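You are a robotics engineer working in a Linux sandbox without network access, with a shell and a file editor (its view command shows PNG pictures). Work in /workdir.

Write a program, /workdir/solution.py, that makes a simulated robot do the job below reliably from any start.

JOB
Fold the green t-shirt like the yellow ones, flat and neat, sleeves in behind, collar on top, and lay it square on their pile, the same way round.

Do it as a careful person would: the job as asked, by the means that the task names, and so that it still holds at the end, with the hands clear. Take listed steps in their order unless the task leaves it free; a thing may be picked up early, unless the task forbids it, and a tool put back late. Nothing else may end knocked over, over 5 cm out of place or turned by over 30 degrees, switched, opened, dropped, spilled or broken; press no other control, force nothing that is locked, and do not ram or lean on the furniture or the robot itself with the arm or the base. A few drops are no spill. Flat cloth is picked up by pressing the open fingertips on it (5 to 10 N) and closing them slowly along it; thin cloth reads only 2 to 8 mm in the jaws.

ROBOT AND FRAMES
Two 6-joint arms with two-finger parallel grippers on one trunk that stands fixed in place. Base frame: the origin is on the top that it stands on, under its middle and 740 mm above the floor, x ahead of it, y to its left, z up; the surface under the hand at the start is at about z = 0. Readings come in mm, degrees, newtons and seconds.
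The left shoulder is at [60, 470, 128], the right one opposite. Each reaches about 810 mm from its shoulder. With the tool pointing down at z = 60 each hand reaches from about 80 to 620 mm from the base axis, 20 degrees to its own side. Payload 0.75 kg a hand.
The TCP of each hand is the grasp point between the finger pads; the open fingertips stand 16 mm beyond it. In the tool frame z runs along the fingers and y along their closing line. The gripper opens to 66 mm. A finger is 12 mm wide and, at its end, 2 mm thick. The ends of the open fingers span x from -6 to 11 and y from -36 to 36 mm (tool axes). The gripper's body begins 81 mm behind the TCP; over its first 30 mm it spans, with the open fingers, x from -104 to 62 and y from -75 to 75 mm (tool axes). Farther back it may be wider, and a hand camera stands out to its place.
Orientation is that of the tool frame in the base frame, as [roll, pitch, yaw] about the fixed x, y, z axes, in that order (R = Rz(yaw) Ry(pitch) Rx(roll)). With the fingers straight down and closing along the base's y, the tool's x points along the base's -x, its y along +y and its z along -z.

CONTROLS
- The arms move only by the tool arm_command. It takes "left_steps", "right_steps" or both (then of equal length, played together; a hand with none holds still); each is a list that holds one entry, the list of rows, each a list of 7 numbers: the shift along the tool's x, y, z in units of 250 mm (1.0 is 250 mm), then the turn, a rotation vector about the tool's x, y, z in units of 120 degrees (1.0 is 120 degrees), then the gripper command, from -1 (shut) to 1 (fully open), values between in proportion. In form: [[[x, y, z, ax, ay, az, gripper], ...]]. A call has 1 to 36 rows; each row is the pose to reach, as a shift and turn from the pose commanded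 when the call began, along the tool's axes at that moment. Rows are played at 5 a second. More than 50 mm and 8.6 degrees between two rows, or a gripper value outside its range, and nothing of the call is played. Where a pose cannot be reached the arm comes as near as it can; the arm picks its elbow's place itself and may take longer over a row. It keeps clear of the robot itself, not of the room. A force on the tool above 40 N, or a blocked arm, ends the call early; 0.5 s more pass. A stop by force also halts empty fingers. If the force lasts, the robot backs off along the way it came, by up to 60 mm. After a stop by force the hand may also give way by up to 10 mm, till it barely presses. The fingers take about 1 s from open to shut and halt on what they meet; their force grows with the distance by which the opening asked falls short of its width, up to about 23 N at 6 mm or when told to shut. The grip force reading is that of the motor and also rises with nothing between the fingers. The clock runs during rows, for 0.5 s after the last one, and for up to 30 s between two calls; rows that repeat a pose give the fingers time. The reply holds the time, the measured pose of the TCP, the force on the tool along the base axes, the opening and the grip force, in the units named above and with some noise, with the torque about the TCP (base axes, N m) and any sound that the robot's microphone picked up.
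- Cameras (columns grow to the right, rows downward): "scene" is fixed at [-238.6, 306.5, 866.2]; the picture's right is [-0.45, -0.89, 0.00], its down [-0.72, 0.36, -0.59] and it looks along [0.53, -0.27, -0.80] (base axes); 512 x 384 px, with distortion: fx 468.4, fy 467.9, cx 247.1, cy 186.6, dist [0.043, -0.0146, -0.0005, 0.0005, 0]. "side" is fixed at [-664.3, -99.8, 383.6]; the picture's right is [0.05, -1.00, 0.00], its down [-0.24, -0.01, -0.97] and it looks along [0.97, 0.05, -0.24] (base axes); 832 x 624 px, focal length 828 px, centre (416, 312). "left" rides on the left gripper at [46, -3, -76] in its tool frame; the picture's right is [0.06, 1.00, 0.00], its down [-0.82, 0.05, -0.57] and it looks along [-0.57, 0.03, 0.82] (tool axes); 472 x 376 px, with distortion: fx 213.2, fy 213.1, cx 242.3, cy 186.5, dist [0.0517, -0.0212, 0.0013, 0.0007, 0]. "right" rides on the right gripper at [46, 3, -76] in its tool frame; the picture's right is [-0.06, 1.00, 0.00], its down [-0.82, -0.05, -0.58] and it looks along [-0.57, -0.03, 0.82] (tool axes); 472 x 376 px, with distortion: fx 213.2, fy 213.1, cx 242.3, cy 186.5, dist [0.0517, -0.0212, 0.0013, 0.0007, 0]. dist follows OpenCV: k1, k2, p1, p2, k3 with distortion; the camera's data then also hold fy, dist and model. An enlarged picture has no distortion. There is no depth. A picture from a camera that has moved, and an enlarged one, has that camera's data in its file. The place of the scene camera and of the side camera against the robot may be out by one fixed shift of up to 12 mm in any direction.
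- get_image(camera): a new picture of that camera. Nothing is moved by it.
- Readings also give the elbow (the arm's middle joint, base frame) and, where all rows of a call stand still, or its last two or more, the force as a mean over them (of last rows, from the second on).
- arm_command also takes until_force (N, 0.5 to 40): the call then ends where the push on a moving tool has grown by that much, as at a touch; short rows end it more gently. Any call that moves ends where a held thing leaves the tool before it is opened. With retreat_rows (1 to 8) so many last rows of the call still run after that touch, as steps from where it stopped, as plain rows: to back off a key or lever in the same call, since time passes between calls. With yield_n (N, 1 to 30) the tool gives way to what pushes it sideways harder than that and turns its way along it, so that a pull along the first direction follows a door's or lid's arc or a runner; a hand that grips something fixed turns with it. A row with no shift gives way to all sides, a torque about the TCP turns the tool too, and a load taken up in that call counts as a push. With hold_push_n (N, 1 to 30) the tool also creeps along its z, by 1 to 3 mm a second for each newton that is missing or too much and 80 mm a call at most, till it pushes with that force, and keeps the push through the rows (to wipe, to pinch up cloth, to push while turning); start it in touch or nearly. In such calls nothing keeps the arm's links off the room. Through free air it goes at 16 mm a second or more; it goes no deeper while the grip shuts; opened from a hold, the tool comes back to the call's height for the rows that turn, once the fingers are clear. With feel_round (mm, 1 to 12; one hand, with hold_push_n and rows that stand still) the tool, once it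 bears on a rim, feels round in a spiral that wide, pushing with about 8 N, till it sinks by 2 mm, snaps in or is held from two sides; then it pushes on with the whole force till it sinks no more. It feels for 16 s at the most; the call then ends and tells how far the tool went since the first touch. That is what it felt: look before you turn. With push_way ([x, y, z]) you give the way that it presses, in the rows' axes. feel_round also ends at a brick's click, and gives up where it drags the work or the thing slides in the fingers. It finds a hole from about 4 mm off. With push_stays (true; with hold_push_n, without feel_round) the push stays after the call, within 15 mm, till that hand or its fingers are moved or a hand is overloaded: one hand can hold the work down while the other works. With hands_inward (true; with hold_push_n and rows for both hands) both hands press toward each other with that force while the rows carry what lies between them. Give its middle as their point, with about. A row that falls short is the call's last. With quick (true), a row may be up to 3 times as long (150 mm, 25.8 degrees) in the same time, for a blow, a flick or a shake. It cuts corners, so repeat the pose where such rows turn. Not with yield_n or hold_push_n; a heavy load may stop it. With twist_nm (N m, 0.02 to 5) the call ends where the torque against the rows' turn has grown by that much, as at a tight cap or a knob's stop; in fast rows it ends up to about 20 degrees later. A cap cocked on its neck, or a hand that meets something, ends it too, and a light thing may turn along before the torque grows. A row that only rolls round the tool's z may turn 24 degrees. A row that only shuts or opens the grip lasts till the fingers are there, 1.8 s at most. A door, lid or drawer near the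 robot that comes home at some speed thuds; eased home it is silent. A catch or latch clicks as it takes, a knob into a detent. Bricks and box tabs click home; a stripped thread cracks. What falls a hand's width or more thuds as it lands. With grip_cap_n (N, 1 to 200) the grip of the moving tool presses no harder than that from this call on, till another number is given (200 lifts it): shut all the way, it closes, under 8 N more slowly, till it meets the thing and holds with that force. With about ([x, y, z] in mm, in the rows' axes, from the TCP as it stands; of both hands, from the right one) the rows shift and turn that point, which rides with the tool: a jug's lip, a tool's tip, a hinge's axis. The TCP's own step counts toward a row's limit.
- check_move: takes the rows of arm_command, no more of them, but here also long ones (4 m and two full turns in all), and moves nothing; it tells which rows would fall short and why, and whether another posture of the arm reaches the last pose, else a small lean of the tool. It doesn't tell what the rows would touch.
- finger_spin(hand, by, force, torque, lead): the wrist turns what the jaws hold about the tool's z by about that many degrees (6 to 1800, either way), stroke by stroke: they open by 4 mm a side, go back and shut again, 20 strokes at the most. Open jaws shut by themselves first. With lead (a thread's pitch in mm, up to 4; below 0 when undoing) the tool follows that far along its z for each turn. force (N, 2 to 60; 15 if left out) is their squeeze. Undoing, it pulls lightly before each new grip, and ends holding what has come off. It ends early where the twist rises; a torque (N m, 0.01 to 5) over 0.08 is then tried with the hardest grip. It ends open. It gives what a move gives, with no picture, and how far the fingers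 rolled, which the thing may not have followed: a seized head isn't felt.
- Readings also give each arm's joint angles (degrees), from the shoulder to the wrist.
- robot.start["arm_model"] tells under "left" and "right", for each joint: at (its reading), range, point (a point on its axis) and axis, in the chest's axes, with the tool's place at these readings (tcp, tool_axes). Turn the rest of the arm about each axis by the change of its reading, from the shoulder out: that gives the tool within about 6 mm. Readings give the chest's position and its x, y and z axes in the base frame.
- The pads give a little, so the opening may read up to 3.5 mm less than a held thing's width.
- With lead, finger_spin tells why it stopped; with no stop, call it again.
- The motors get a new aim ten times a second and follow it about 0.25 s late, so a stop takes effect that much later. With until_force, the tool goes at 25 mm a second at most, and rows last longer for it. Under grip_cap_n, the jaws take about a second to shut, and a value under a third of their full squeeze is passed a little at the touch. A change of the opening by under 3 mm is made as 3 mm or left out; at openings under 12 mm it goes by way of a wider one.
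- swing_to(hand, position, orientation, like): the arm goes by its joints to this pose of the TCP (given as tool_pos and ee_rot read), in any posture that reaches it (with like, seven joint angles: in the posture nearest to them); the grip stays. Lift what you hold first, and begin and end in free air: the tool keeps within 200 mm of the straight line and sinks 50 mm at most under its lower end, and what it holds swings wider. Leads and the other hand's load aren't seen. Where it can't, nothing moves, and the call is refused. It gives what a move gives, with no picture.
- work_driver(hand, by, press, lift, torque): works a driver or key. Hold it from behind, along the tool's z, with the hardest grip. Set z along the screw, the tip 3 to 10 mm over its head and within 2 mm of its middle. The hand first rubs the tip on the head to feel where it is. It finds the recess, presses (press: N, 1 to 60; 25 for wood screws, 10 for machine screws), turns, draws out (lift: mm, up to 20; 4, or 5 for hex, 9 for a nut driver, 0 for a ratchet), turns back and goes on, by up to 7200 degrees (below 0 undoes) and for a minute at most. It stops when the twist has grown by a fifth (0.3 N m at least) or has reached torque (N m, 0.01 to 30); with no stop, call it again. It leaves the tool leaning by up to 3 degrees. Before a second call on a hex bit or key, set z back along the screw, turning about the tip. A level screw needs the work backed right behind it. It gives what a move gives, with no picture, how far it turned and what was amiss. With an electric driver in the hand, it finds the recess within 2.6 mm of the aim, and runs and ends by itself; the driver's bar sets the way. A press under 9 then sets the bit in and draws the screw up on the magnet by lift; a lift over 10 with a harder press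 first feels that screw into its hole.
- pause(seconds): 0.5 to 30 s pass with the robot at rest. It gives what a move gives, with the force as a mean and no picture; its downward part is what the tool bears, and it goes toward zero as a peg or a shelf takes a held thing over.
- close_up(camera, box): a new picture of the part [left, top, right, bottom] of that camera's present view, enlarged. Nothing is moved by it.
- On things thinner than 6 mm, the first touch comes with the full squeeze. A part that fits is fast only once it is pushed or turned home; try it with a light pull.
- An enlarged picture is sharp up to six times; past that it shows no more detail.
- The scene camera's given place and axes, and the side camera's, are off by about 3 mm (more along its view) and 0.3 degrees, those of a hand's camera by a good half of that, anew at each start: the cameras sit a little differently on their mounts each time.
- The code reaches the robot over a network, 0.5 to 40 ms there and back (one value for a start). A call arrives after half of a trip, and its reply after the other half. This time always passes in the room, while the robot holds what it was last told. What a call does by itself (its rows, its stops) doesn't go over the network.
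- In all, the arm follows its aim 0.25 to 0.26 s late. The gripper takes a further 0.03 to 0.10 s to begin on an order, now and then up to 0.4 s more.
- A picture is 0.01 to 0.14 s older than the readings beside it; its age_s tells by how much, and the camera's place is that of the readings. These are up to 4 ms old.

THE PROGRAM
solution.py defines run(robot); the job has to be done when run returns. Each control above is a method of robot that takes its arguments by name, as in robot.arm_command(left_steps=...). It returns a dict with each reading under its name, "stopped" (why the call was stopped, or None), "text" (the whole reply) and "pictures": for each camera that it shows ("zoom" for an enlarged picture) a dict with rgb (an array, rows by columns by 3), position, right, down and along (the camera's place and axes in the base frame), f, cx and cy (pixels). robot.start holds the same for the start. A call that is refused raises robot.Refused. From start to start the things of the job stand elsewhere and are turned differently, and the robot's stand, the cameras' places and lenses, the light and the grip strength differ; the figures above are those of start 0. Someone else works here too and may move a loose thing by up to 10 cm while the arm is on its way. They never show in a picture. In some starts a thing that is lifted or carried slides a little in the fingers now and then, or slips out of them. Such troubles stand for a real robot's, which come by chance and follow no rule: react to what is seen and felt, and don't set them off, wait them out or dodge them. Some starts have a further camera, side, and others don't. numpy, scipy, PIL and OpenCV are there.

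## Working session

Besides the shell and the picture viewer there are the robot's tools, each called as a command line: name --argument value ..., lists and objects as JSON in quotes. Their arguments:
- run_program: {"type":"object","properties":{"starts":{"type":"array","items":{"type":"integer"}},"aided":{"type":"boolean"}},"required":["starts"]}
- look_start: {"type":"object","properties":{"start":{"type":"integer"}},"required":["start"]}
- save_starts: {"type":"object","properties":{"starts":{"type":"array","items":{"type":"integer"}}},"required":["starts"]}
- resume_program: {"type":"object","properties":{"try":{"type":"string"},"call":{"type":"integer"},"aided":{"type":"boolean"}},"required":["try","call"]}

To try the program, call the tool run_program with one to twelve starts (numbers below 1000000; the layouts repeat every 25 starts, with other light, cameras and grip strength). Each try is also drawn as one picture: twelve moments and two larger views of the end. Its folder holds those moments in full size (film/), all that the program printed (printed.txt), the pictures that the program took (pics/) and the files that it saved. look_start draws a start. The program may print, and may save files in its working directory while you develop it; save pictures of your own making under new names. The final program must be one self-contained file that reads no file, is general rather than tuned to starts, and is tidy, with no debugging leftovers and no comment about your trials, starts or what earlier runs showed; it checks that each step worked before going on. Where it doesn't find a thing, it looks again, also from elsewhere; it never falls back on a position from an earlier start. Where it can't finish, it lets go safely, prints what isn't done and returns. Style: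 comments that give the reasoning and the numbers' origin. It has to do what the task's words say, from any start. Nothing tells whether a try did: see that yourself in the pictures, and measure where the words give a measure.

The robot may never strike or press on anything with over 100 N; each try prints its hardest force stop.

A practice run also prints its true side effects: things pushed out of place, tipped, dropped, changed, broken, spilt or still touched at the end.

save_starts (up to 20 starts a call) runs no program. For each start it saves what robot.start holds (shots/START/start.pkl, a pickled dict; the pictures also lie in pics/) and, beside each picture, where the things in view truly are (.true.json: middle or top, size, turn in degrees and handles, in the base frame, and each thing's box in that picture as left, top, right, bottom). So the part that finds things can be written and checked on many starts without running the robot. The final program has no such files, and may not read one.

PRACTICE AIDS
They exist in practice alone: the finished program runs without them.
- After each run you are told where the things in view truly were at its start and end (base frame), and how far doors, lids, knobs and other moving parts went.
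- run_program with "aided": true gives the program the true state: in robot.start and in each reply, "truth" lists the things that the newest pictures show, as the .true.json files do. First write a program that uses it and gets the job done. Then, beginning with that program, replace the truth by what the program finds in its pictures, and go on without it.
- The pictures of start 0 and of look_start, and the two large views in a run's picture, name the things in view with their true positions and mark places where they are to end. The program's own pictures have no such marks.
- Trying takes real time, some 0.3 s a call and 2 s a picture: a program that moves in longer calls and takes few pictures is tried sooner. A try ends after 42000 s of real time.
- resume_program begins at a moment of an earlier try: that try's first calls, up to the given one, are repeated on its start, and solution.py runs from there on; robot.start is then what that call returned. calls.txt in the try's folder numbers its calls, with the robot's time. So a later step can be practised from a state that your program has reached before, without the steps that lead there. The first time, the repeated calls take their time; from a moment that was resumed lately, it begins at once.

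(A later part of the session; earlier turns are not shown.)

```bash
cd /workdir; cat src/g_*.py src/h_*.py
```

```text
# -------------------------------------------------------------------- skills
# Fingertips (x, y, z), yaw and lean of the right hand; the left one mirrors it. The tour shows
# wall and table from varied wrist angles, for the calibration. From the first lookout a hand sees
# the table under it and, between its fingers, the middle; from the second it sees the middle whole.
TOUR = [(380, -170, 190, 45, 0), (330, -130, 160, 75, 20), (190, -210, 280, 140, 0),
        (190, -220, 290, 65, 0), (350, -300, 290, -5, 0), (340, -230, 300, 40, 0)]
LOOKOUTS = [(380, -300, 330, 90, 0), (380, -240, 350, 90, 22)]
# The leans to choose from for a hand that holds cloth; x is away from its shoulder.
LEANS = np.array([(0, 0)] + [size * unit(way) for size in range(15, 110, 15)
                             for way in range(0, 360, 30) if size <= 60 or unit(way)[0] > .4])
CLOTH = 4.       # thickness of the shirt lying flat, back and front together
PRESS = 5.       # at 400 mm from its shoulder an arm gives 1.5 N a mm, so this presses with about 8 N
JAWS = 30.       # opening for a pinch: it takes in a corner and little else
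ROOMY = 25.      # a gap that leaves room for the arms' lag and for the cameras' error


def mirrored(hand, x, y, z, yaw, lean):
    return Pose((x, -y * SIDE[hand], z), -yaw * SIDE[hand], lean * unit(-yaw * SIDE[hand]))


def green_mask(views, height=CLOTH):
    """The map of the shirt. A hand that hides a part of it may cut it into patches, a hand's width apart."""
    mask = largest(fuse(views, greenness, height) > 0, share=.1)
    demand(mask.sum() * CELL ** 2 > 50 ** 2, 'the green shirt is not in view')
    return mask & (signed_distance(largest(mask)) < 250)


def crowding(gap):
    """The cost of a gap: nothing where it is roomy, steeply more as it closes."""
    return (np.maximum(ROOMY - gap, 0) / 8) ** 2 + 10 * np.maximum(3 - gap, 0)


class Skills:
    """Looking, pinching, carrying and letting go."""

    def __init__(self, robot):
        self.robot, self.arms, self.errors = robot, Arms(robot), {}
        self.room, self.views = None, []

    def pictures(self, *cameras):
        views = []
        for camera in cameras:
            picture = self.robot.get_image(camera=camera)['pictures'][camera]
            views.append(View(camera, picture, self.arms.reading))
            if camera in self.errors:
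                views[-1].correct(self.errors[camera])
        return views

    def enlarged(self, view, points):
        """An enlarged picture of these points, by a camera that still is where it took that view."""
        uv = view.pixels(points)
        box = np.r_[uv.min(0), uv.max(0)]
        if (box < 0).any() or (box[2:] > view.rgb.shape[1::-1]).any():
            return []
        picture = self.robot.close_up(camera=view.camera, box=[int(edge) for edge in box])['pictures']['zoom']
        zoom = View(view.camera, picture, self.arms.reading)
        zoom.correct(self.errors[view.camera])
        return [zoom]

    def go(self, poses):
        """Take empty hands to poses: straight, or by a detour, or one after the other.

        The still row at the end lets the arms settle, for a picture is older than its readings.
        """
        now = {h: self.arms.pose[h] for h in poses}
        up = {h: p.moved(z=max(120 - p.tip[2], 0)) for h, p in now.items()}
        ahead = {h: p.but(tip=np.maximum(p.tip, (240, -np.inf, 200))) for h, p in now.items()}
        back = {h: p.moved(-110 * unit(azimuth(h, p.tip))) for h, p in up.items()}
        routes = [[up, poses], [up, ahead, poses], [back, poses]]
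        routes += [[{h: via[h]} for h in order for via in (detour, poses)]
                   for detour in (up, ahead, back) for order in itertools.permutations(poses)]
        for route in routes:
            with contextlib.suppress(Blocked):
                return self.arms.move(*route, poses)
        raise Blocked('a hand finds no free way')

    def view_from(self, poses):
        self.go(poses)
        return self.pictures(*poses)

    def get_bearings(self):
        """Calibrate the hands and their cameras, and find wall, basket and pile; if need be, from elsewhere."""
        for shift, rise in (((0, 0), 0), ((-30, 0), 40), ((20, 0), 20)):
            with contextlib.suppress(Setback):
                self.errors, views = {}, []
                for stop in TOUR + LOOKOUTS:
                    views += self.view_from({h: mirrored(h, *stop).moved(shift, rise) for h in HANDS})
                views += self.pictures('scene')
                # The wall stands about a finger's width behind the table's edge.
                self.errors, agreeing = calibrate(views, far_edge(views) + 15)
                demand(agreeing >= 100, 'the cameras do not agree with each other')
                self.room = self.arms.room = Room(views)
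                self.arms.offsets = {h: self.errors[h][6:] for h in HANDS}
                return
        raise Setback('the table and the yellow pile could not be made out')

    def free_hands(self):
        return [h for h in HANDS if self.arms.pose[h].opening > 0]

    def rest(self, *hands):
        home = {h: mirrored(h, *LOOKOUTS[0]) for h in hands}
        self.go({h: p for h, p in home.items() if norm(p.tip - self.arms.pose[h].tip) > 1})

    def survey(self):
        """Look at the table with the free hands."""
        hands = self.free_hands()
        self.rest(*hands)
        self.views = self.pictures('scene', *hands)
        self.views += self.view_from({h: mirrored(h, *LOOKOUTS[1]) for h in hands})

    def look_at(self, hand, xy, distance=330.):
        """A picture that has this point amid its clear band, as steep as the arm can make it."""
        yaw = azimuth(hand, xy)
        for lean in range(0, 60, 5):
            # The camera is 92 mm behind the fingertips and 46 mm beside them; the band
            # above the fingers has its middle 10 degrees ahead of the tool's axis.
            camera = at(xy, 0) - distance * tool_axes(yaw, (lean + 10) * unit(yaw))[:, 2]
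            pose = Pose(camera + tool_axes(yaw, lean * unit(yaw)) @ (-46, 0, 92), yaw, lean * unit(yaw))
            if self.arms.joints_for(hand, pose, 0) is not None:
                with contextlib.suppress(Blocked):
                    return self.view_from({hand: pose})
        return []

    def postures(self, hand, tip, opening, yaw, roll=0.):
        """Poses in which to pinch at tip, as (cost, pose, body), best first.

        The jaws should close across yaw. Leaning about their closing line keeps both tips on the
        cloth and adds reach; turning off yaw does too, and both make room for the other hand.
        The wrist must be able to roll on by so many degrees while it holds the cloth.
        """
        found, straight = [], azimuth(hand, tip)
        for turn, lean in itertools.product(range(-180, 180, 15), range(-30, 60, 10)):
            off, twist = wrap(turn, 180), wrap(yaw + turn - straight)
            if max(abs(twist), abs(twist + roll)) > 150 or abs(off) > 60:
                continue
            pose = Pose(tip, straight + twist, lean * unit(straight + twist), opening)
            joints = [self.arms.joints_for(hand, pose.moved(z=z), 0) for z in (20, -10)]
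            if all(q is not None for q in joints):
                balls = body(hand, joints[1] + self.arms.offsets[hand])
                cost = (off / 20) ** 2 + (lean / 25) ** 2 + ((twist + roll / 2) / 100) ** 2
                cost += ((pose.yaw - self.arms.pose[hand].yaw) / 250) ** 2    # no half turn for a slight gain
                found.append((cost + crowding(self.room.clearance(balls) + 10), pose, balls))
        if not found:
            raise Blocked(f'the {hand} hand cannot reach {np.round(tip)}')
        return sorted(found, key=lambda option: option[0])[:30]

    def aim(self, finders, jaws, height, doubt):
        """The best poses for the finders' points that keep the two hands clear of each other."""
        mask, options = green_mask(self.views, height), {h: [(0, None, self.arms.body(h))] for h in HANDS}
        for hand, find in finders.items():
            point, *turns = find(mask)
            options[hand] = self.postures(hand, at(point, self.room.ground(point, doubt)), jaws, *turns)
        pair = min(itertools.product(*options.values()),
                   key=lambda p: p[0][0] + p[1][0] + crowding(gap_between(p[0][2], p[1][2])))
        return {h: option[1] for h, option in zip(HANDS, pair) if h in finders}

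    def pinch(self, finders, jaws=JAWS, height=CLOTH, press=PRESS, least=0.):
        """Pinch the cloth, so that at least that thickness of it is in the jaws.

        A finder (one for each hand) gives a point and a yaw, and maybe a roll, from the shirt's map.
        """
        for harder, doubt in ((0, 0), (2.5, 15), (5, 15)):
            # A last look from close by sharpens the aim, and shows if the shirt was moved meanwhile.
            planned = self.aim(finders, jaws, height, doubt)
            self.views += self.view_from({h: p.moved(-1.8 * p.lean, 130, opening=OPEN)
                                          for h, p in planned.items()})
            self.nip(self.aim(finders, jaws, height, doubt), press + harder)
            finders = {h: find for h, find in finders.items()
                       if not self.arms.holds(h) or self.arms.width(h) < least}
            if not finders:
                return
            self.release(*finders)
            self.survey()
        raise Setback('the cloth could not be pinched')

    def nip(self, poses, press):
        """Press the open fingertips on the cloth, shut them along it and lift it a little."""
        arms = self.arms
        arms.move({h: p.moved(z=55) for h, p in poses.items()},
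                  {'step': 20, **{h: p.moved(z=16) for h, p in poses.items()}})
        # Friction holds each hand some millimetres off its aim, and will do so again on the way down.
        lags = {h: np.clip(arms.tip(h) - arms.pose[h].tip, (-8, -8, -2), (8, 8, 14)) for h in poses}
        poses = {h: p.but(tip=p.tip - lags[h]) for h, p in poses.items()}
        arms.move({'step': 9, **poses})
        # A longer arm is softer; a short one already presses enough where it has touched.
        give = {h: np.interp(norm((p.tip - SHOULDER[h])[:2]), (250, 400, 800), (0, 1, 2)) for h, p in poses.items()}
        poses = {h: p.but(tip=at(p.tip, arms.tip(h)[2] - lags[h][2] - press * give[h])) for h, p in poses.items()}
        shut = {h: p.but(opening=0) for h, p in poses.items()}
        legs = [poses, shut, shut]
        for _ in range(3):
            try:
                return arms.move(*legs, {'step': 15, **{h: p.moved(z=40) for h, p in shut.items()}})
            except Setback as stop:
                if 'passed its limit' in str(stop):    # go on from where that hand has eased off to
                    shut.update({h: p.but(tip=arms.tip(h) - (0, 0, 2)) for h, p in shut.items() if h in str(stop)})
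                    legs = [shut, shut]
                elif 'left the tool' in str(stop):    # so it seems when a pleat gives way between the jaws
                    legs = [shut] * (len(legs) > 1)
                else:
                    raise

    def leanings(self, hand, pose, wish):
        """The leans with which a hand reaches a pose: the poses, their costs and their bodies."""
        found = []
        for lean in placed(LEANS, 0, azimuth(hand, pose.tip)):
            q = self.arms.joints_for(hand, pose.but(lean=lean), 0)
            if q is not None:
                balls = body(hand, q + self.arms.offsets[hand])
                cost = (norm(lean - wish) / (20 if any(wish) else 35)) ** 2 + (q[3] / 70) ** 2
                cost += crowding(self.room.clearance(balls))
                found.append((pose.but(lean=lean), cost, balls))
        if not found:
            raise Blocked(f'the {hand} hand cannot reach {pose.tip.round()}')
        return list(zip(*found))

    def path_through(self, stations):
        """Poses at most 150 mm apart through the stations. The jaws turn as the cloth does."""
        def facing(tips):
            return heading(tips[L] - tips[R]) if len(tips) == 2 else azimuth(*next(iter(tips.items())))

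        path = [{h: self.arms.pose[h] for h in stations[0]}]
        for station in stations:
            start = {h: p.tip for h, p in path[-1].items()}
            count = 1 + int(max(norm(station[h] - start[h]) for h in start) / 150)
            for part in np.arange(1, count + 1) / count:
                tips = {h: start[h] + part * (station[h] - start[h]) for h in start}
                turn = wrap(facing(tips) - facing({h: p.tip for h, p in path[-1].items()}))
                # The wrist rolls 175 degrees either way; leaning may use up the last 35 of them.
                path.append({h: p.but(tip=tips[h], yaw=np.clip(p.yaw + turn, azimuth(h, tips[h]) - 140,
                                                               azimuth(h, tips[h]) + 140))
                             for h, p in path[-1].items()})
        return path[1:]

    def guide(self, *stations, step=40., lean=(0, 0)):
        """Take the held cloth through stations (hand -> fingertips), and check that it is still held.

        Each hand in turn gets the smooth run of leans that is nearest to lean and clear of the other hand.
        """
        hands, path = list(stations[0]), self.path_through(stations)
        options = {h: [self.leanings(h, poses[h], lean) for poses in path] for h in hands}
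        bodies = {h: [None if h in hands else self.arms.body(h)] * len(path) for h in HANDS}
        for hand in hands + hands[:-1]:
            total, leans, came_from = np.zeros(1), [self.arms.pose[hand].lean], []
            for (poses, costs, balls), other in zip(options[hand], bodies[OTHER[hand]]):
                before, leans = leans, np.array([p.lean for p in poses])
                steps = total + (norm(leans[:, None] - before) / 22) ** 2
                came_from.append(steps.argmin(1))
                total = steps.min(1) + costs + [crowding(gap_between(b, other)) if other else 0 for b in balls]
            best = total.argmin()
            for n in reversed(range(len(path))):
                path[n][hand], _, bodies[hand][n] = (column[best] for column in options[hand][n])
                best = came_from[n][best]
        self.arms.move(*path, step=step)
        for hand in hands:
            if not self.arms.holds(hand):
                raise Setback(f'the {hand} hand has lost the cloth')

    def steer(self, *stations, **manner):
        """Like guide, but make up for what the hands now lag in height and, both alike, along their line."""
        arms = self.arms
        lags = {h: np.clip(arms.tip(h) - arms.pose[h].tip, -15, 15) for h in HANDS}
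        line = at(unit(heading(arms.pose[L].tip - arms.pose[R].tip)), 0)
        lags = {h: (0, 0, lags[h][2]) + line * (line @ (lags[L] + lags[R])) / 2 for h in HANDS}
        self.guide(*({h: station[h] - lags[h] for h in HANDS} for station in stations), **manner)

    def carry(self, aims):
        """Take both hands up to the aims, rising first so that the cloth is not dragged over things.

        They turn about their middle, and keep the cloth as taut all the way as it is to be there.
        """
        now, stations = {h: self.arms.pose[h].tip for h in HANDS}, []
        middles = np.array([(tips[L] + tips[R])[:2] / 2 for tips in (now, aims)])
        spans = np.array([(tips[L] - tips[R])[:2] for tips in (now, aims)])
        turn = wrap(heading(spans[1]) - heading(spans[0]))
        for part, rise in ((.1, .35), (.35, .75), (.7, .95), (1, 1)):
            middle = middles[0] + part * (middles[1] - middles[0])
            z = {h: now[h][2] + rise * (aims[h] - now[h])[2] for h in HANDS}
            half = unit(heading(spans[0]) + part * turn) * np.sqrt(norm(spans[1]) ** 2 - (z[L] - z[R]) ** 2) / 2
            stations.append({h: at(middle + SIDE[h] * half, z[h]) for h in HANDS})
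        self.guide(*stations, step=45)

    def release(self, *hands):
        """Make up for the way that friction has cost, open, and rise slowly so that the cloth drops off."""
        arms = self.arms
        lags = {h: np.clip(arms.pose[h].tip - arms.tip(h), -8, 8)[:2] for h in hands}
        if len(hands) == 2:    # what the taut cloth holds them back by is no lag
            across = unit(heading(arms.pose[L].tip - arms.pose[R].tip))
            lags = {h: lags[h] - across * (across @ (lags[h] - lags[OTHER[h]])) / 2 for h in hands}
        there = {h: arms.pose[h].moved(lags[h]) for h in hands}
        opened = {h: p.but(opening=max(JAWS, p.opening)) for h, p in there.items()}
        arms.move(there, opened, {'step': 20, **{h: p.moved(-.7 * p.lean, 40) for h, p in opened.items()}})

    def pat(self, hand, tip, yaw):
        """Press the nearly shut fingers down toward tip, till they push with 12 N, and raise them again."""
        pose = self.postures(hand, tip, 4., yaw)[0][1]
        self.go({hand: pose.moved(z=75)})
        with contextlib.suppress(Setback):
            self.arms.move({hand: pose}, step=12, until_force=12)
        self.arms.move({hand: pose.moved(z=85)}, step=30)


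# ----------------------------------------------------------------- the shirt
# Its own frame: a runs from the hem to the collar, b to the left of that. The left half of its
# outline was measured on the shirt lying flat.
HEM, ARMPIT, CUFF, SLEEVE = np.array([(0., 156.), (250., 156.), (238., 197.), (312., 247.)])
SEAM, COLLAR_TIP, NAPE = np.array([(380., 152.), (423., 52.), (411., 20.)])
MIRROR = np.array([1, -1])
INSET = 14.    # an edge or corner is pinched this far in
# Stretches of the outline by which the shirt is recognised. Each has the cloth on its right.
HEM_RIM = np.array([(120, -HEM[1]), HEM * MIRROR, HEM, (120, HEM[1])])
NECK_RIM = np.array([(400, 105), COLLAR_TIP, NAPE, NAPE * MIRROR, COLLAR_TIP * MIRROR, (400, -105)])
COLLAR_RIM = np.array([(414, 72), *NECK_RIM[1:-1], (414, -72)])
SLEEVE_RIM = np.vstack([CUFF, SLEEVE, SEAM, NECK_RIM[1:-1]])
FITS = 4.8    # mm; a rim that is there is missed by less on average, the best other place by more
PLAIN = .2    # see neckline(): the front's seam scores 0.3 and more, the back 0.17 at most


def other_side(rim):
    return rim[::-1] * MIRROR


def probes(rim):
    """Points 5 mm outside and inside of a rim, and their signed distances from the cloth's edge."""
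    points = along(rim)
    ahead = np.diff(np.vstack([points, rim[-1]]), axis=0)
    outward = placed(ahead / norm(ahead)[:, None], 0, 90)
    return np.vstack([points + 5 * outward, points - 5 * outward]), np.repeat((5, -5), len(points))


class Match(Lie):
    """The lie, near a given one, that puts a rim on the mask's outline; miss is its mean miss in mm."""

    def __init__(self, mask, rim, near):
        distance, (points, expected) = signed_distance(mask), probes(rim)
        middle = points.mean(0)

        def misses(x):
            return lookup(distance, placed(points - middle, x[:2], x[2] / 2)) - expected

        x = np.r_[near.world(middle), near.turn * 2]    # a degree moves the rim by about 2 mm
        for scale in (15, 3):
            x = optimize.least_squares(misses, x, loss='cauchy', f_scale=scale, diff_step=1e-3).x
        super().__init__(placed(-middle, x[:2], x[2] / 2), wrap(x[2] / 2))
        self.rim, self.miss = rim, np.minimum(abs(misses(x)), 20).mean()

    def again(self, mask):
        """The same rim in a newer map; the shirt may have been moved a little, but not rumpled."""
        now = Match(mask, self.rim, self)
        demand(now.miss < max(self.miss, FITS) + 2, 'the shirt no longer lies as it did')
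        return now


def recognise(mask, rims, turns):
    """The best match of one of these rims at about one of these headings, or None if none fits."""
    distance, outline, options = signed_distance(mask), outline_of(mask), []
    for rim in rims:
        (points, expected), anchor = probes(rim), rim[len(rim) // 2]
        for turn in turns:
            found = lookup(distance, outline[:, None] + placed(points[::3] - anchor, 0, turn))
            miss = np.minimum(abs(found - expected[::3]), 20).mean(1)
            options.append((miss.min(), rim, Lie(outline[miss.argmin()] - placed(anchor, 0, turn), turn)))
    options.sort(key=lambda option: option[0])
    match = min((Match(mask, rim, lie) for _, rim, lie in options[:4]), key=lambda match: match.miss)
    return match if match.miss < FITS else None


def corner_toward(direction, near, radius):
    """A finder for the cloth's outermost corner toward a heading, within radius of a point."""
    def find(mask):
        points, outline = spots(mask), outline_of(mask)
        close = outline[norm(outline - near) < radius]
        demand(len(close) > 7, 'a corner of the shirt is not where it should be')
        reach = close @ unit(direction)
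        tip = close[(reach > reach.max() - CELL) & (norm(close - close[reach.argmax()]) < 12)].mean(0)
        outward = heading(tip - points[norm(points - tip) < 30].mean(0))
        return tip - INSET * unit(outward), outward
    return find


def sleeve_tip(neck, side):
    """A finder for the tip of the left (side 1) or the right sleeve, which need not lie quite flat."""
    return corner_toward(neck.turn + 75 * side, neck.world(SLEEVE * (1, side)), 110)


def edges(mask, lie, stations):
    """The least and the greatest b of the cloth at each of these values of a."""
    across = np.arange(-300., 300)
    on = lookup(np.float32(mask), lie.world(plane(stations, across, 0)[..., :2])) > .5
    return across[on.argmax(1)], across[::-1][on[:, ::-1].argmax(1)]


def ends(mask, lie, stations):
    """The least and the greatest a of the cloth at each of these values of b."""
    return edges(mask, Lie(lie.origin, lie.turn - 90), -np.asarray(stations, float))


def neckline(view, lie, height):
    """How plainly the front's neckline shows in an enlarged view.

    Its seam is a thin dark U, 45 to 70 mm deep; the back has only a shallow band. U-shaped arcs of
    all such sizes are tried, and the darkest is compared with an average one.
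    """
    grid = plane(np.arange(320., 440, .5), np.arange(-100., 100, .5), height)
    grid[..., :2] = lie.world(grid[..., :2])
    rgb, seen = view.sample(grid)
    light = cv2.GaussianBlur(np.log(rgb[..., 1] + 10), (0, 0), 1.2)
    dark = cv2.morphologyEx(light, cv2.MORPH_BLACKHAT, cv2.getStructuringElement(cv2.MORPH_ELLIPSE, (15, 15)))
    dark = cv2.dilate(dark * seen, np.ones((5, 5), np.uint8))
    across = np.sin(np.linspace(-1.1, 1.1, 25))
    low, middle, half, power = (values.reshape(-1, 1) for values in np.meshgrid(
        np.arange(350, 382, 2), np.arange(-16, 17, 2), np.arange(38, 56, 3), (2, 2.6, 3.4)))
    a, b = low + 55 * abs(across) ** power, middle + half * across
    darkness = np.median(dark[np.int32(2 * (a - 320)), np.int32(2 * (b + 100))], axis=1)
    return darkness.max() - np.median(darkness)
```

```bash
cd /workdir; cat src/i_*.py
```

```text
# ------------------------------------------------------------------- the job
# This cloth is limp: whatever lies outside the line between the two hands flops over, and a fold
# that hangs free swings open. So each hold lays open what the next one needs: one corner, two far
# corners, the sleeves, the waist. The last hold folds both sides in, right on top of the pile.
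HIGH = 545.       # the shirt hangs free from any of its points
STRETCH = 12.     # friction keeps two hands about this much closer than they are told to be
DIAGONAL = norm(SLEEVE - HEM * MIRROR) - 2 * INSET + STRETCH
WAIST = 202.      # folded here, the shirt is as long as the yellow ones and its hem ends under its shoulders
ROUND = 6.        # length that the round of a fold takes up on each of its sides
SIDE_FOLD = 100.  # half the yellow shirts' width, and the round
DOUBLED = 8.      # thickness of the shirt folded in half
ALL_PLIES = 4.5   # jaws read about 6 mm on both halves, and under 4 mm on the upper one alone
# The hands' way over the pile for the side folds, as (b, height above its top). The right sleeve's
# tip hangs 347 mm below the hands and lands first. The right side is laid out on a slant, till
# well beyond the pile's edge, for the stiff crease buckles if it is not drawn flat. Then the hands
# turn back and lay the middle on it; the left side, hanging behind, slips under on its own. At the
# end the crest of the fold stands 20 mm beyond the fingertips.
SIDES_WAY = [(100, 405), (72, 362), (-112, 200), (-75, 172), (10, 78), (76, 26)]
NEAT, STRAY = 21., 13.    # the 25 and 15 mm that are allowed, less what the cameras may be off by
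PATIENCE = 1000.          # seconds after which no further step is begun
FRESH_START = 400.        # seconds that it may take to do it all again


def waist_edge(mask, hem, side):
    """The point at the waist of a side's edge, or None if that edge does not lie open up to there."""
    # The cloth shears easily, so each side is measured from its own end of the hem.
    across = np.arange(-120., 121, 10)
    corner = np.polyval(np.polyfit(across, np.clip(ends(mask, hem, across)[0], -25, 25), 1), side * HEM[1])
    widths = side * edges(mask, hem, corner + np.arange(WAIST - 70, WAIST + 1, 10))[side > 0]
    if abs(widths - HEM[1]).max() > 28:
        return None
    return np.array([corner + WAIST, side * np.median(widths[-3:])])


def crease(mask, half, b):
    """a of the half fold, so far left of the shirt's middle."""
    return np.median(ends(mask, half, b + np.arange(-20, 21, 10))[0])


class Folder(Skills):
    """The steps of the job. Each ends in a state that it or the next one checks, or raises Setback."""

    def take_corner(self, avoid):
        """Pinch the corner that sticks out farthest, but none of those to avoid; gives the hand that has it."""
        mask = largest(green_mask(self.views))
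        outline, middle = outline_of(mask), spots(mask).mean(0)
        within = {h: self.room.access(h, outline) > -15 for h in HANDS}
        out = norm(outline - middle) * (within[L] | within[R])
        for point in avoid:
            out[norm(outline - point) < 150] *= .1
        while out.any():
            hand, corner = L if within[L][out.argmax()] else R, outline[out.argmax()]
            with contextlib.suppress(Blocked):
                self.rest(OTHER[hand])
                self.pinch({hand: corner_toward(heading(corner - middle), corner, 35)})
                return hand
            out[norm(outline - corner) < 50] = 0
        raise Setback('the shirt is out of reach')

    def hoist(self, hand, xy):
        """Let the shirt hang from one hand above this point."""
        tip = self.arms.pose[hand].tip
        self.guide({hand: at(tip, 130)}, {hand: np.maximum(tip, (170, -np.inf, 330))}, {hand: at(xy, HIGH)}, step=48)

    def swap_hands(self, half):
        """Give a sleeve to the other hand by way of the table: laid out anew, the shirt shows its other face."""
        self.pinch({R: sleeve_tip(half, -1)})
        lie = self.room.place(np.array([(-260, -120), (20, -60), (20, 60), (-260, 120)]),
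                              [(h, (0, 0), REACH - 40) for h in HANDS] + [(R, (-150, 0), 590)], range(45, 136, 15))
        self.hoist(R, lie.world((-150, 0)))
        self.guide({R: at(lie.world((-150, 0)), 150)}, {R: at(lie.origin, 15)}, step=35)
        self.release(R)
        self.survey()
        self.pinch({L: corner_toward(lie.turn, lie.origin, 60)})
        return L

    def trail(self, hand):
        """Let the shirt hang from one hand, then draw its lowest end out on the table."""
        lie = self.room.place(np.array([(-40, -70), (220, -70), (220, 70), (-40, 70)]),
                              [(hand, (0, 0), 590), (OTHER[hand], (0, 0), REACH), (hand, (330, 0), REACH)],
                              SIDE[hand] * np.arange(90, 151, 15))
        self.hoist(hand, lie.world((-20, 0)))
        self.guide({hand: at(lie.world((330, 0)), 260)}, step=35)
        return lie

    def take_far_corners(self, hand):
        """From a hold with one hand to two far-apart corners in both.

        Wherever a shirt is held, a corner hangs lowest; from a corner, it is an opposite one.
        """
        for _ in range(3):
            lie = self.trail(hand)
            self.survey()
            # To the scene camera, the part that still hangs would seem to lie beyond the lowest end.
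            self.views = [view for view in self.views if view.camera in HANDS]
            self.pinch({OTHER[hand]: corner_toward(lie.turn + 180, lie.origin, 260)})
            # A dragged cloth that rises to a hand is longer than its span by 0.7 of that rise.
            held = self.arms.pose[hand].tip
            if norm((held - self.arms.pose[OTHER[hand]].tip)[:2]) + .7 * held[2] > DIAGONAL - 60:
                return
            self.guide({hand: at(held, 60)})
            self.release(hand)
            self.rest(hand)
            hand = OTHER[hand]
        raise Setback('no two corners of the shirt were found')

    def lay(self, span, start, end, depth, outline, visits, headings):
        """Let the shirt hang that deep between the hands, and lay it down as they go from start to end.

        These count along the frame of outline (its left half) and visits; see Room.place.
        """
        first, last = ({h: np.array([a, SIDE[h] * span / 2]) for h in HANDS} for a in (start, end))
        visits = visits + [(h, last[h], LONG_REACH) for h in HANDS]
        lie = self.room.place(np.vstack([outline, other_side(np.array(outline))]), visits, headings, first)
        self.carry({h: at(lie.world(first[h]), depth + 45) for h in HANDS})
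        self.guide({h: at(lie.world(last[h]), 15) for h in HANDS}, step=35)
        self.release(*HANDS)
        return lie

    def shake_out(self, hand):
        """Begin anew from a hold with one hand.

        Laid down by two far corners, the shirt lies doubled, with its shoulders or its hem open.
        """
        self.take_far_corners(hand)
        visits = [(h, (-300, 100 * SIDE[h]), REACH) for h in HANDS]    # where the free sleeve comes to lie
        self.lay(DIAGONAL, -405, 0, 340, [(10, 250), (-230, 170), (-335, 130)], visits, range(-30, 31, 5))

    def lay_by_sleeves(self, neck):
        """From the sleeves' tips the body hangs smooth, so hem and waist come to lie open."""
        facing = 1 if unit(neck.turn)[0] > 0 else -1
        self.pinch({h: sleeve_tip(neck, facing * SIDE[h]) for h in HANDS})
        visits = [(h, (WAIST - SLEEVE[0], SIDE[h] * (HEM[1] - INSET)), REACH) for h in HANDS]
        self.lay(DIAGONAL, -405, 0, 340, [(10, 250), (-70, 200), (-80, 165), (-315, 165)], visits, range(-30, 31, 5))

    def fold_in_half(self, hem):
        """Lift the shirt by both edges at its waist, and lay it down with the lower half behind."""
        def finder(side):
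            def find(mask):
                now = hem.again(mask)
                edge = waist_edge(mask, now, side)
                demand(edge is not None, 'the waist does not lie open')
                return now.world(edge - (0, side * INSET)), now.turn + 90
            return find

        self.pinch({h: finder(SIDE[h]) for h in HANDS})
        span = np.clip(norm(self.arms.pose[L].tip - self.arms.pose[R].tip), 284, 299) + STRETCH + 8
        depth = COLLAR_TIP[0] - WAIST + INSET
        # Turned to the left, the shirt has most room, and the arms need not cross for the side folds.
        visits = [(R, (WAIST, SIDE_FOLD), REACH + 20), (L, (SEAM[0], SIDE_FOLD), REACH + 20)]
        lie = self.lay(span, WAIST + depth + 30, WAIST, depth,
                       [(435, 60), (385, 170), (312, 235), (245, 190), (WAIST - 10, 160)], visits, range(0, 61, 5))
        self.look_over(lie.world((310, 0)))
        half = Match(green_mask(self.views, DOUBLED), NECK_RIM, lie)
        demand(half.miss < FITS, 'the shoulders did not come to lie flat')
        return half

    def shows_front(self, half):
        """Whether the front's neckline shows in an enlarged view, if not at once then from close by."""
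        patch = np.array([at(half.world((a, b)), DOUBLED) for a in (320, 435) for b in (-85, 85)])
        views = list({view.camera: view for view in self.views if view.camera in HANDS}.values())
        for hand in (None, L, R):
            if hand:
                self.rest(OTHER[hand])
                views = self.look_at(hand, patch.mean(0), 300)
            if any(neckline(zoom, half, DOUBLED) > PLAIN for view in views for zoom in self.enlarged(view, patch)):
                return True
        return False

    def check_half(self, half):
        """The crease must run square, and so that the hem neither sticks out nor falls far short."""
        mask = green_mask(self.views, DOUBLED)
        creases = [crease(mask, half, side * SIDE_FOLD) for side in (-1, 1)]
        demand(abs(creases[0] - creases[1]) < 16 and all(-18 < a + ROUND - WAIST < 12 for a in creases),
               'the halves do not lie square on each other')
        demand(half.own(spots(mask))[:, 0].max() < COLLAR_TIP[0] + STRAY, 'the hem sticks out beyond the collar')

    def take_fold_line(self, half):
        """Pinch both halves on the line of the left fold; gives each hand's a from the packet's middle."""
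        held, pile = {}, self.room.pile

        def finder(hand):
            def find(mask):
                now = half.again(mask)
                near = crease(mask, now, SIDE_FOLD)
                # Out of sight, the hem ends at twice the crease's a; the far hand has to catch it too.
                a = near + INSET if hand == R else min(2 * near - 2 * INSET, SEAM[0])
                held[hand] = a - (near + COLLAR_TIP[0]) / 2
                point, goal = now.world((a, SIDE_FOLD)), pile.world((held[hand], 0))
                return point, now.turn, wrap(pile.turn - now.turn - azimuth(hand, goal) + azimuth(hand, point))
            return find

        # Wide jaws and a firm press gather the lower half along with the upper one.
        self.pinch({h: finder(h) for h in HANDS}, 52., DOUBLED, 1.5 * PRESS, ALL_PLIES)
        return {h: held[h] + SIDE[h] * STRETCH / 2 for h in HANDS}

    def fold_onto_pile(self, half):
        """Fold both sides and sleeves in behind, in one move that ends on the pile; see SIDES_WAY."""
        self.room.update(self.look_at_pile())
        pile, held = self.room.pile, self.take_fold_line(half)

        def station(b, z, short=0):
            """The left hand may stop short of b, at the limp far end; the hands stay as far apart."""
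            across = {L: max(b, SIDES_WAY[2][0] + short), R: b}
            span = held[L] - held[R]
            closer = (span - np.sqrt(span ** 2 - (across[L] - b) ** 2)) / 2
            return {h: at(pile.world((held[h] - SIDE[h] * closer, across[h])), pile.top + z) for h in HANDS}

        self.carry(station(*SIDES_WAY[0]))
        self.guide(station(*SIDES_WAY[1]), step=25)
        for short in range(0, 100, 6):
            with contextlib.suppress(Blocked):
                part = short / (SIDES_WAY[1][0] - SIDES_WAY[2][0])
                limit = np.multiply(part, SIDES_WAY[1]) + np.multiply(1 - part, SIDES_WAY[2])
                self.steer(station(*limit), station(*SIDES_WAY[2], short), step=28)
                break
        else:
            raise Blocked('the pile is out of reach')
        # Fingers that point into the packet lay the pinched fold down flat.
        self.steer(*(station(*point, short + 6) for point in SIDES_WAY[3:]), step=26, lean=60 * unit(pile.turn - 90))
        self.release(*HANDS)
        # Where the right fold crosses the crease, the cloth stands up in a roll until it is pressed.
        self.rest(L)
        self.pat(R, at(pile.world((25 - pile.length / 2, 22 - pile.width / 2)), pile.top + 8), pile.turn)

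    def look_at_pile(self):
        """Views of the pile from above, and from the scene camera."""
        pile = self.room.pile
        self.rest(L)
        views = [view for end in (-1, 1)
                 for view in self.look_at(R, pile.origin + end * 50 * unit(azimuth(R, pile.origin)), 400)]
        self.rest(R)
        return views + self.pictures('scene')

    def flaws(self):
        """What is amiss with the packet on the pile, by the measures of a neat fold."""
        pile, self.views = self.room.pile, self.look_at_pile()
        above = [view for view in self.views if view.camera in HANDS]
        mask = largest(green_mask(above, pile.top + 18))
        right, left = edges(mask, pile, np.arange(25 - pile.length / 2, pile.length / 2 - 45, 10))
        near = ends(mask, pile, np.arange(25 - pile.width / 2, pile.width / 2 - 25, 10))[0]
        a, b = pile.own(spots(mask)).T
        collar = Match(mask, COLLAR_RIM, Lie(pile.world((a.max() - COLLAR_TIP[0], 0)), pile.turn))
        tips = pile.own(collar.world(COLLAR_TIP * (1, 0)))
        yellow = largest(fuse(above, yellowness, pile.top) > 0, 7)
        found = {
            'its edges are off those of the pile': abs(np.r_[
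                left - pile.width / 2, right + pile.width / 2, near + pile.length / 2, tips[0] - pile.length / 2
            ]).max() > NEAT or (signed_distance(mask)[yellow] > NEAT + 15).any(),
            'its size is not that of the yellow ones': max(
                abs(np.median(left - right) - pile.width), abs(tips[0] - np.median(near) - pile.length)) > NEAT,
            'something sticks out': max(b.max() - np.median(left), np.median(right) - b.min(),
                                        np.median(near) - a.min(), a.max() - tips[0]) > STRAY,
            'its collar does not show in the middle': collar.miss > FITS or abs(tips[1] - np.median(left + right) / 2) > NEAT}
        return [flaw for flaw, there in found.items() if there]

    def look_over(self, xy=None):
        """Survey the table, and look at the shirt from above: from aside, a bulge seems to lie beyond it."""
        self.survey()
        self.room.update(self.views)
        if xy is None:
            xy = spots(largest(green_mask(self.views))).mean(0)
        hand = L if xy[1] > -50 else R
        self.rest(OTHER[hand])
        self.views += self.look_at(hand, xy, 350)

    def spread(self, avoid, by_sleeves):
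        """Work the shirt, from however it lies, till its hem and waist lie open; gives the hem's match."""
        while self.time_left() > 0:
            self.look_over()
            mask = green_mask(self.views)
            hem = recognise(mask, [HEM_RIM], range(-55, 56, 5))
            if hem and all(waist_edge(mask, hem, side) is not None for side in (-1, 1)):
                return hem
            neck = not by_sleeves and recognise(mask, [SLEEVE_RIM, other_side(SLEEVE_RIM)], range(0, 360, 5))
            by_sleeves = bool(neck)
            try:
                if neck:
                    self.lay_by_sleeves(neck)
                else:
                    self.shake_out(self.take_corner(avoid))
                # Should this not have worked, the same two corners would give the same result again.
                avoid = [self.arms.pose[h].tip[:2] for h in HANDS]
            except Setback as setback:
                self.recover(setback)
        raise Setback('the shirt could not be spread out')

    def time_left(self):
        return PATIENCE - self.arms.reading['time']

    def recover(self, setback):
        """Put whatever is held down on the free table, and take the hands away."""
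        print(f'Setback: {setback}')
        arms = self.arms
        shut = [h for h in HANDS if arms.pose[h].opening == 0]
        lifted = [h for h in shut if arms.holds(h) and arms.pose[h].tip[2] > 110]
        with contextlib.suppress(Setback):
            if len(lifted) == 2:
                self.guide({h: at(arms.pose[h].tip, 90) for h in HANDS})
                lifted = []
        with contextlib.suppress(Setback):
            self.release(*(h for h in shut if h not in lifted[:1]))
        with contextlib.suppress(Setback):
            self.rest(*self.free_hands())
        for hand in lifted[:1]:
            with contextlib.suppress(Setback):
                spot = self.room.place(np.array([(-150, -150), (150, -150), (150, 150), (-150, 150)]),
                                       [(h, (0, 0), 580) for h in HANDS], [0]).origin
                self.guide({hand: at(spot, 400)}, {hand: at(spot, 70)})
            with contextlib.suppress(Setback):
                self.release(hand)
                self.rest(hand)

    def work(self):
        """Fold and stack the shirt, anew if need be. Gives what is not done, or None."""
        undone = 'the shirt is not folded'
        for _ in range(20):    # a bound for setbacks that take no time
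            try:
                half = self.fold_in_half(self.spread([], False))
                if not self.shows_front(half):
                    self.shake_out(self.swap_hands(half))
                    continue
                self.check_half(half)
                self.fold_onto_pile(half)
                flaws = self.flaws()
                if not flaws:
                    return None
                if self.time_left() < FRESH_START:
                    return 'the shirt lies folded on the pile, but ' + ' and '.join(flaws)
                raise Setback(' and '.join(flaws))
            except Setback as setback:
                self.recover(setback)
                if self.time_left() <= 0:
                    break
        return undone


def run(robot):
    folder = Folder(robot)
    try:
        folder.get_bearings()
        undone = folder.work()
    except Setback as setback:
        undone = f'the shirt is not folded: {setback}'
    print(f'Not done: {undone}.' if undone else 'The shirt lies folded on the pile.')
```

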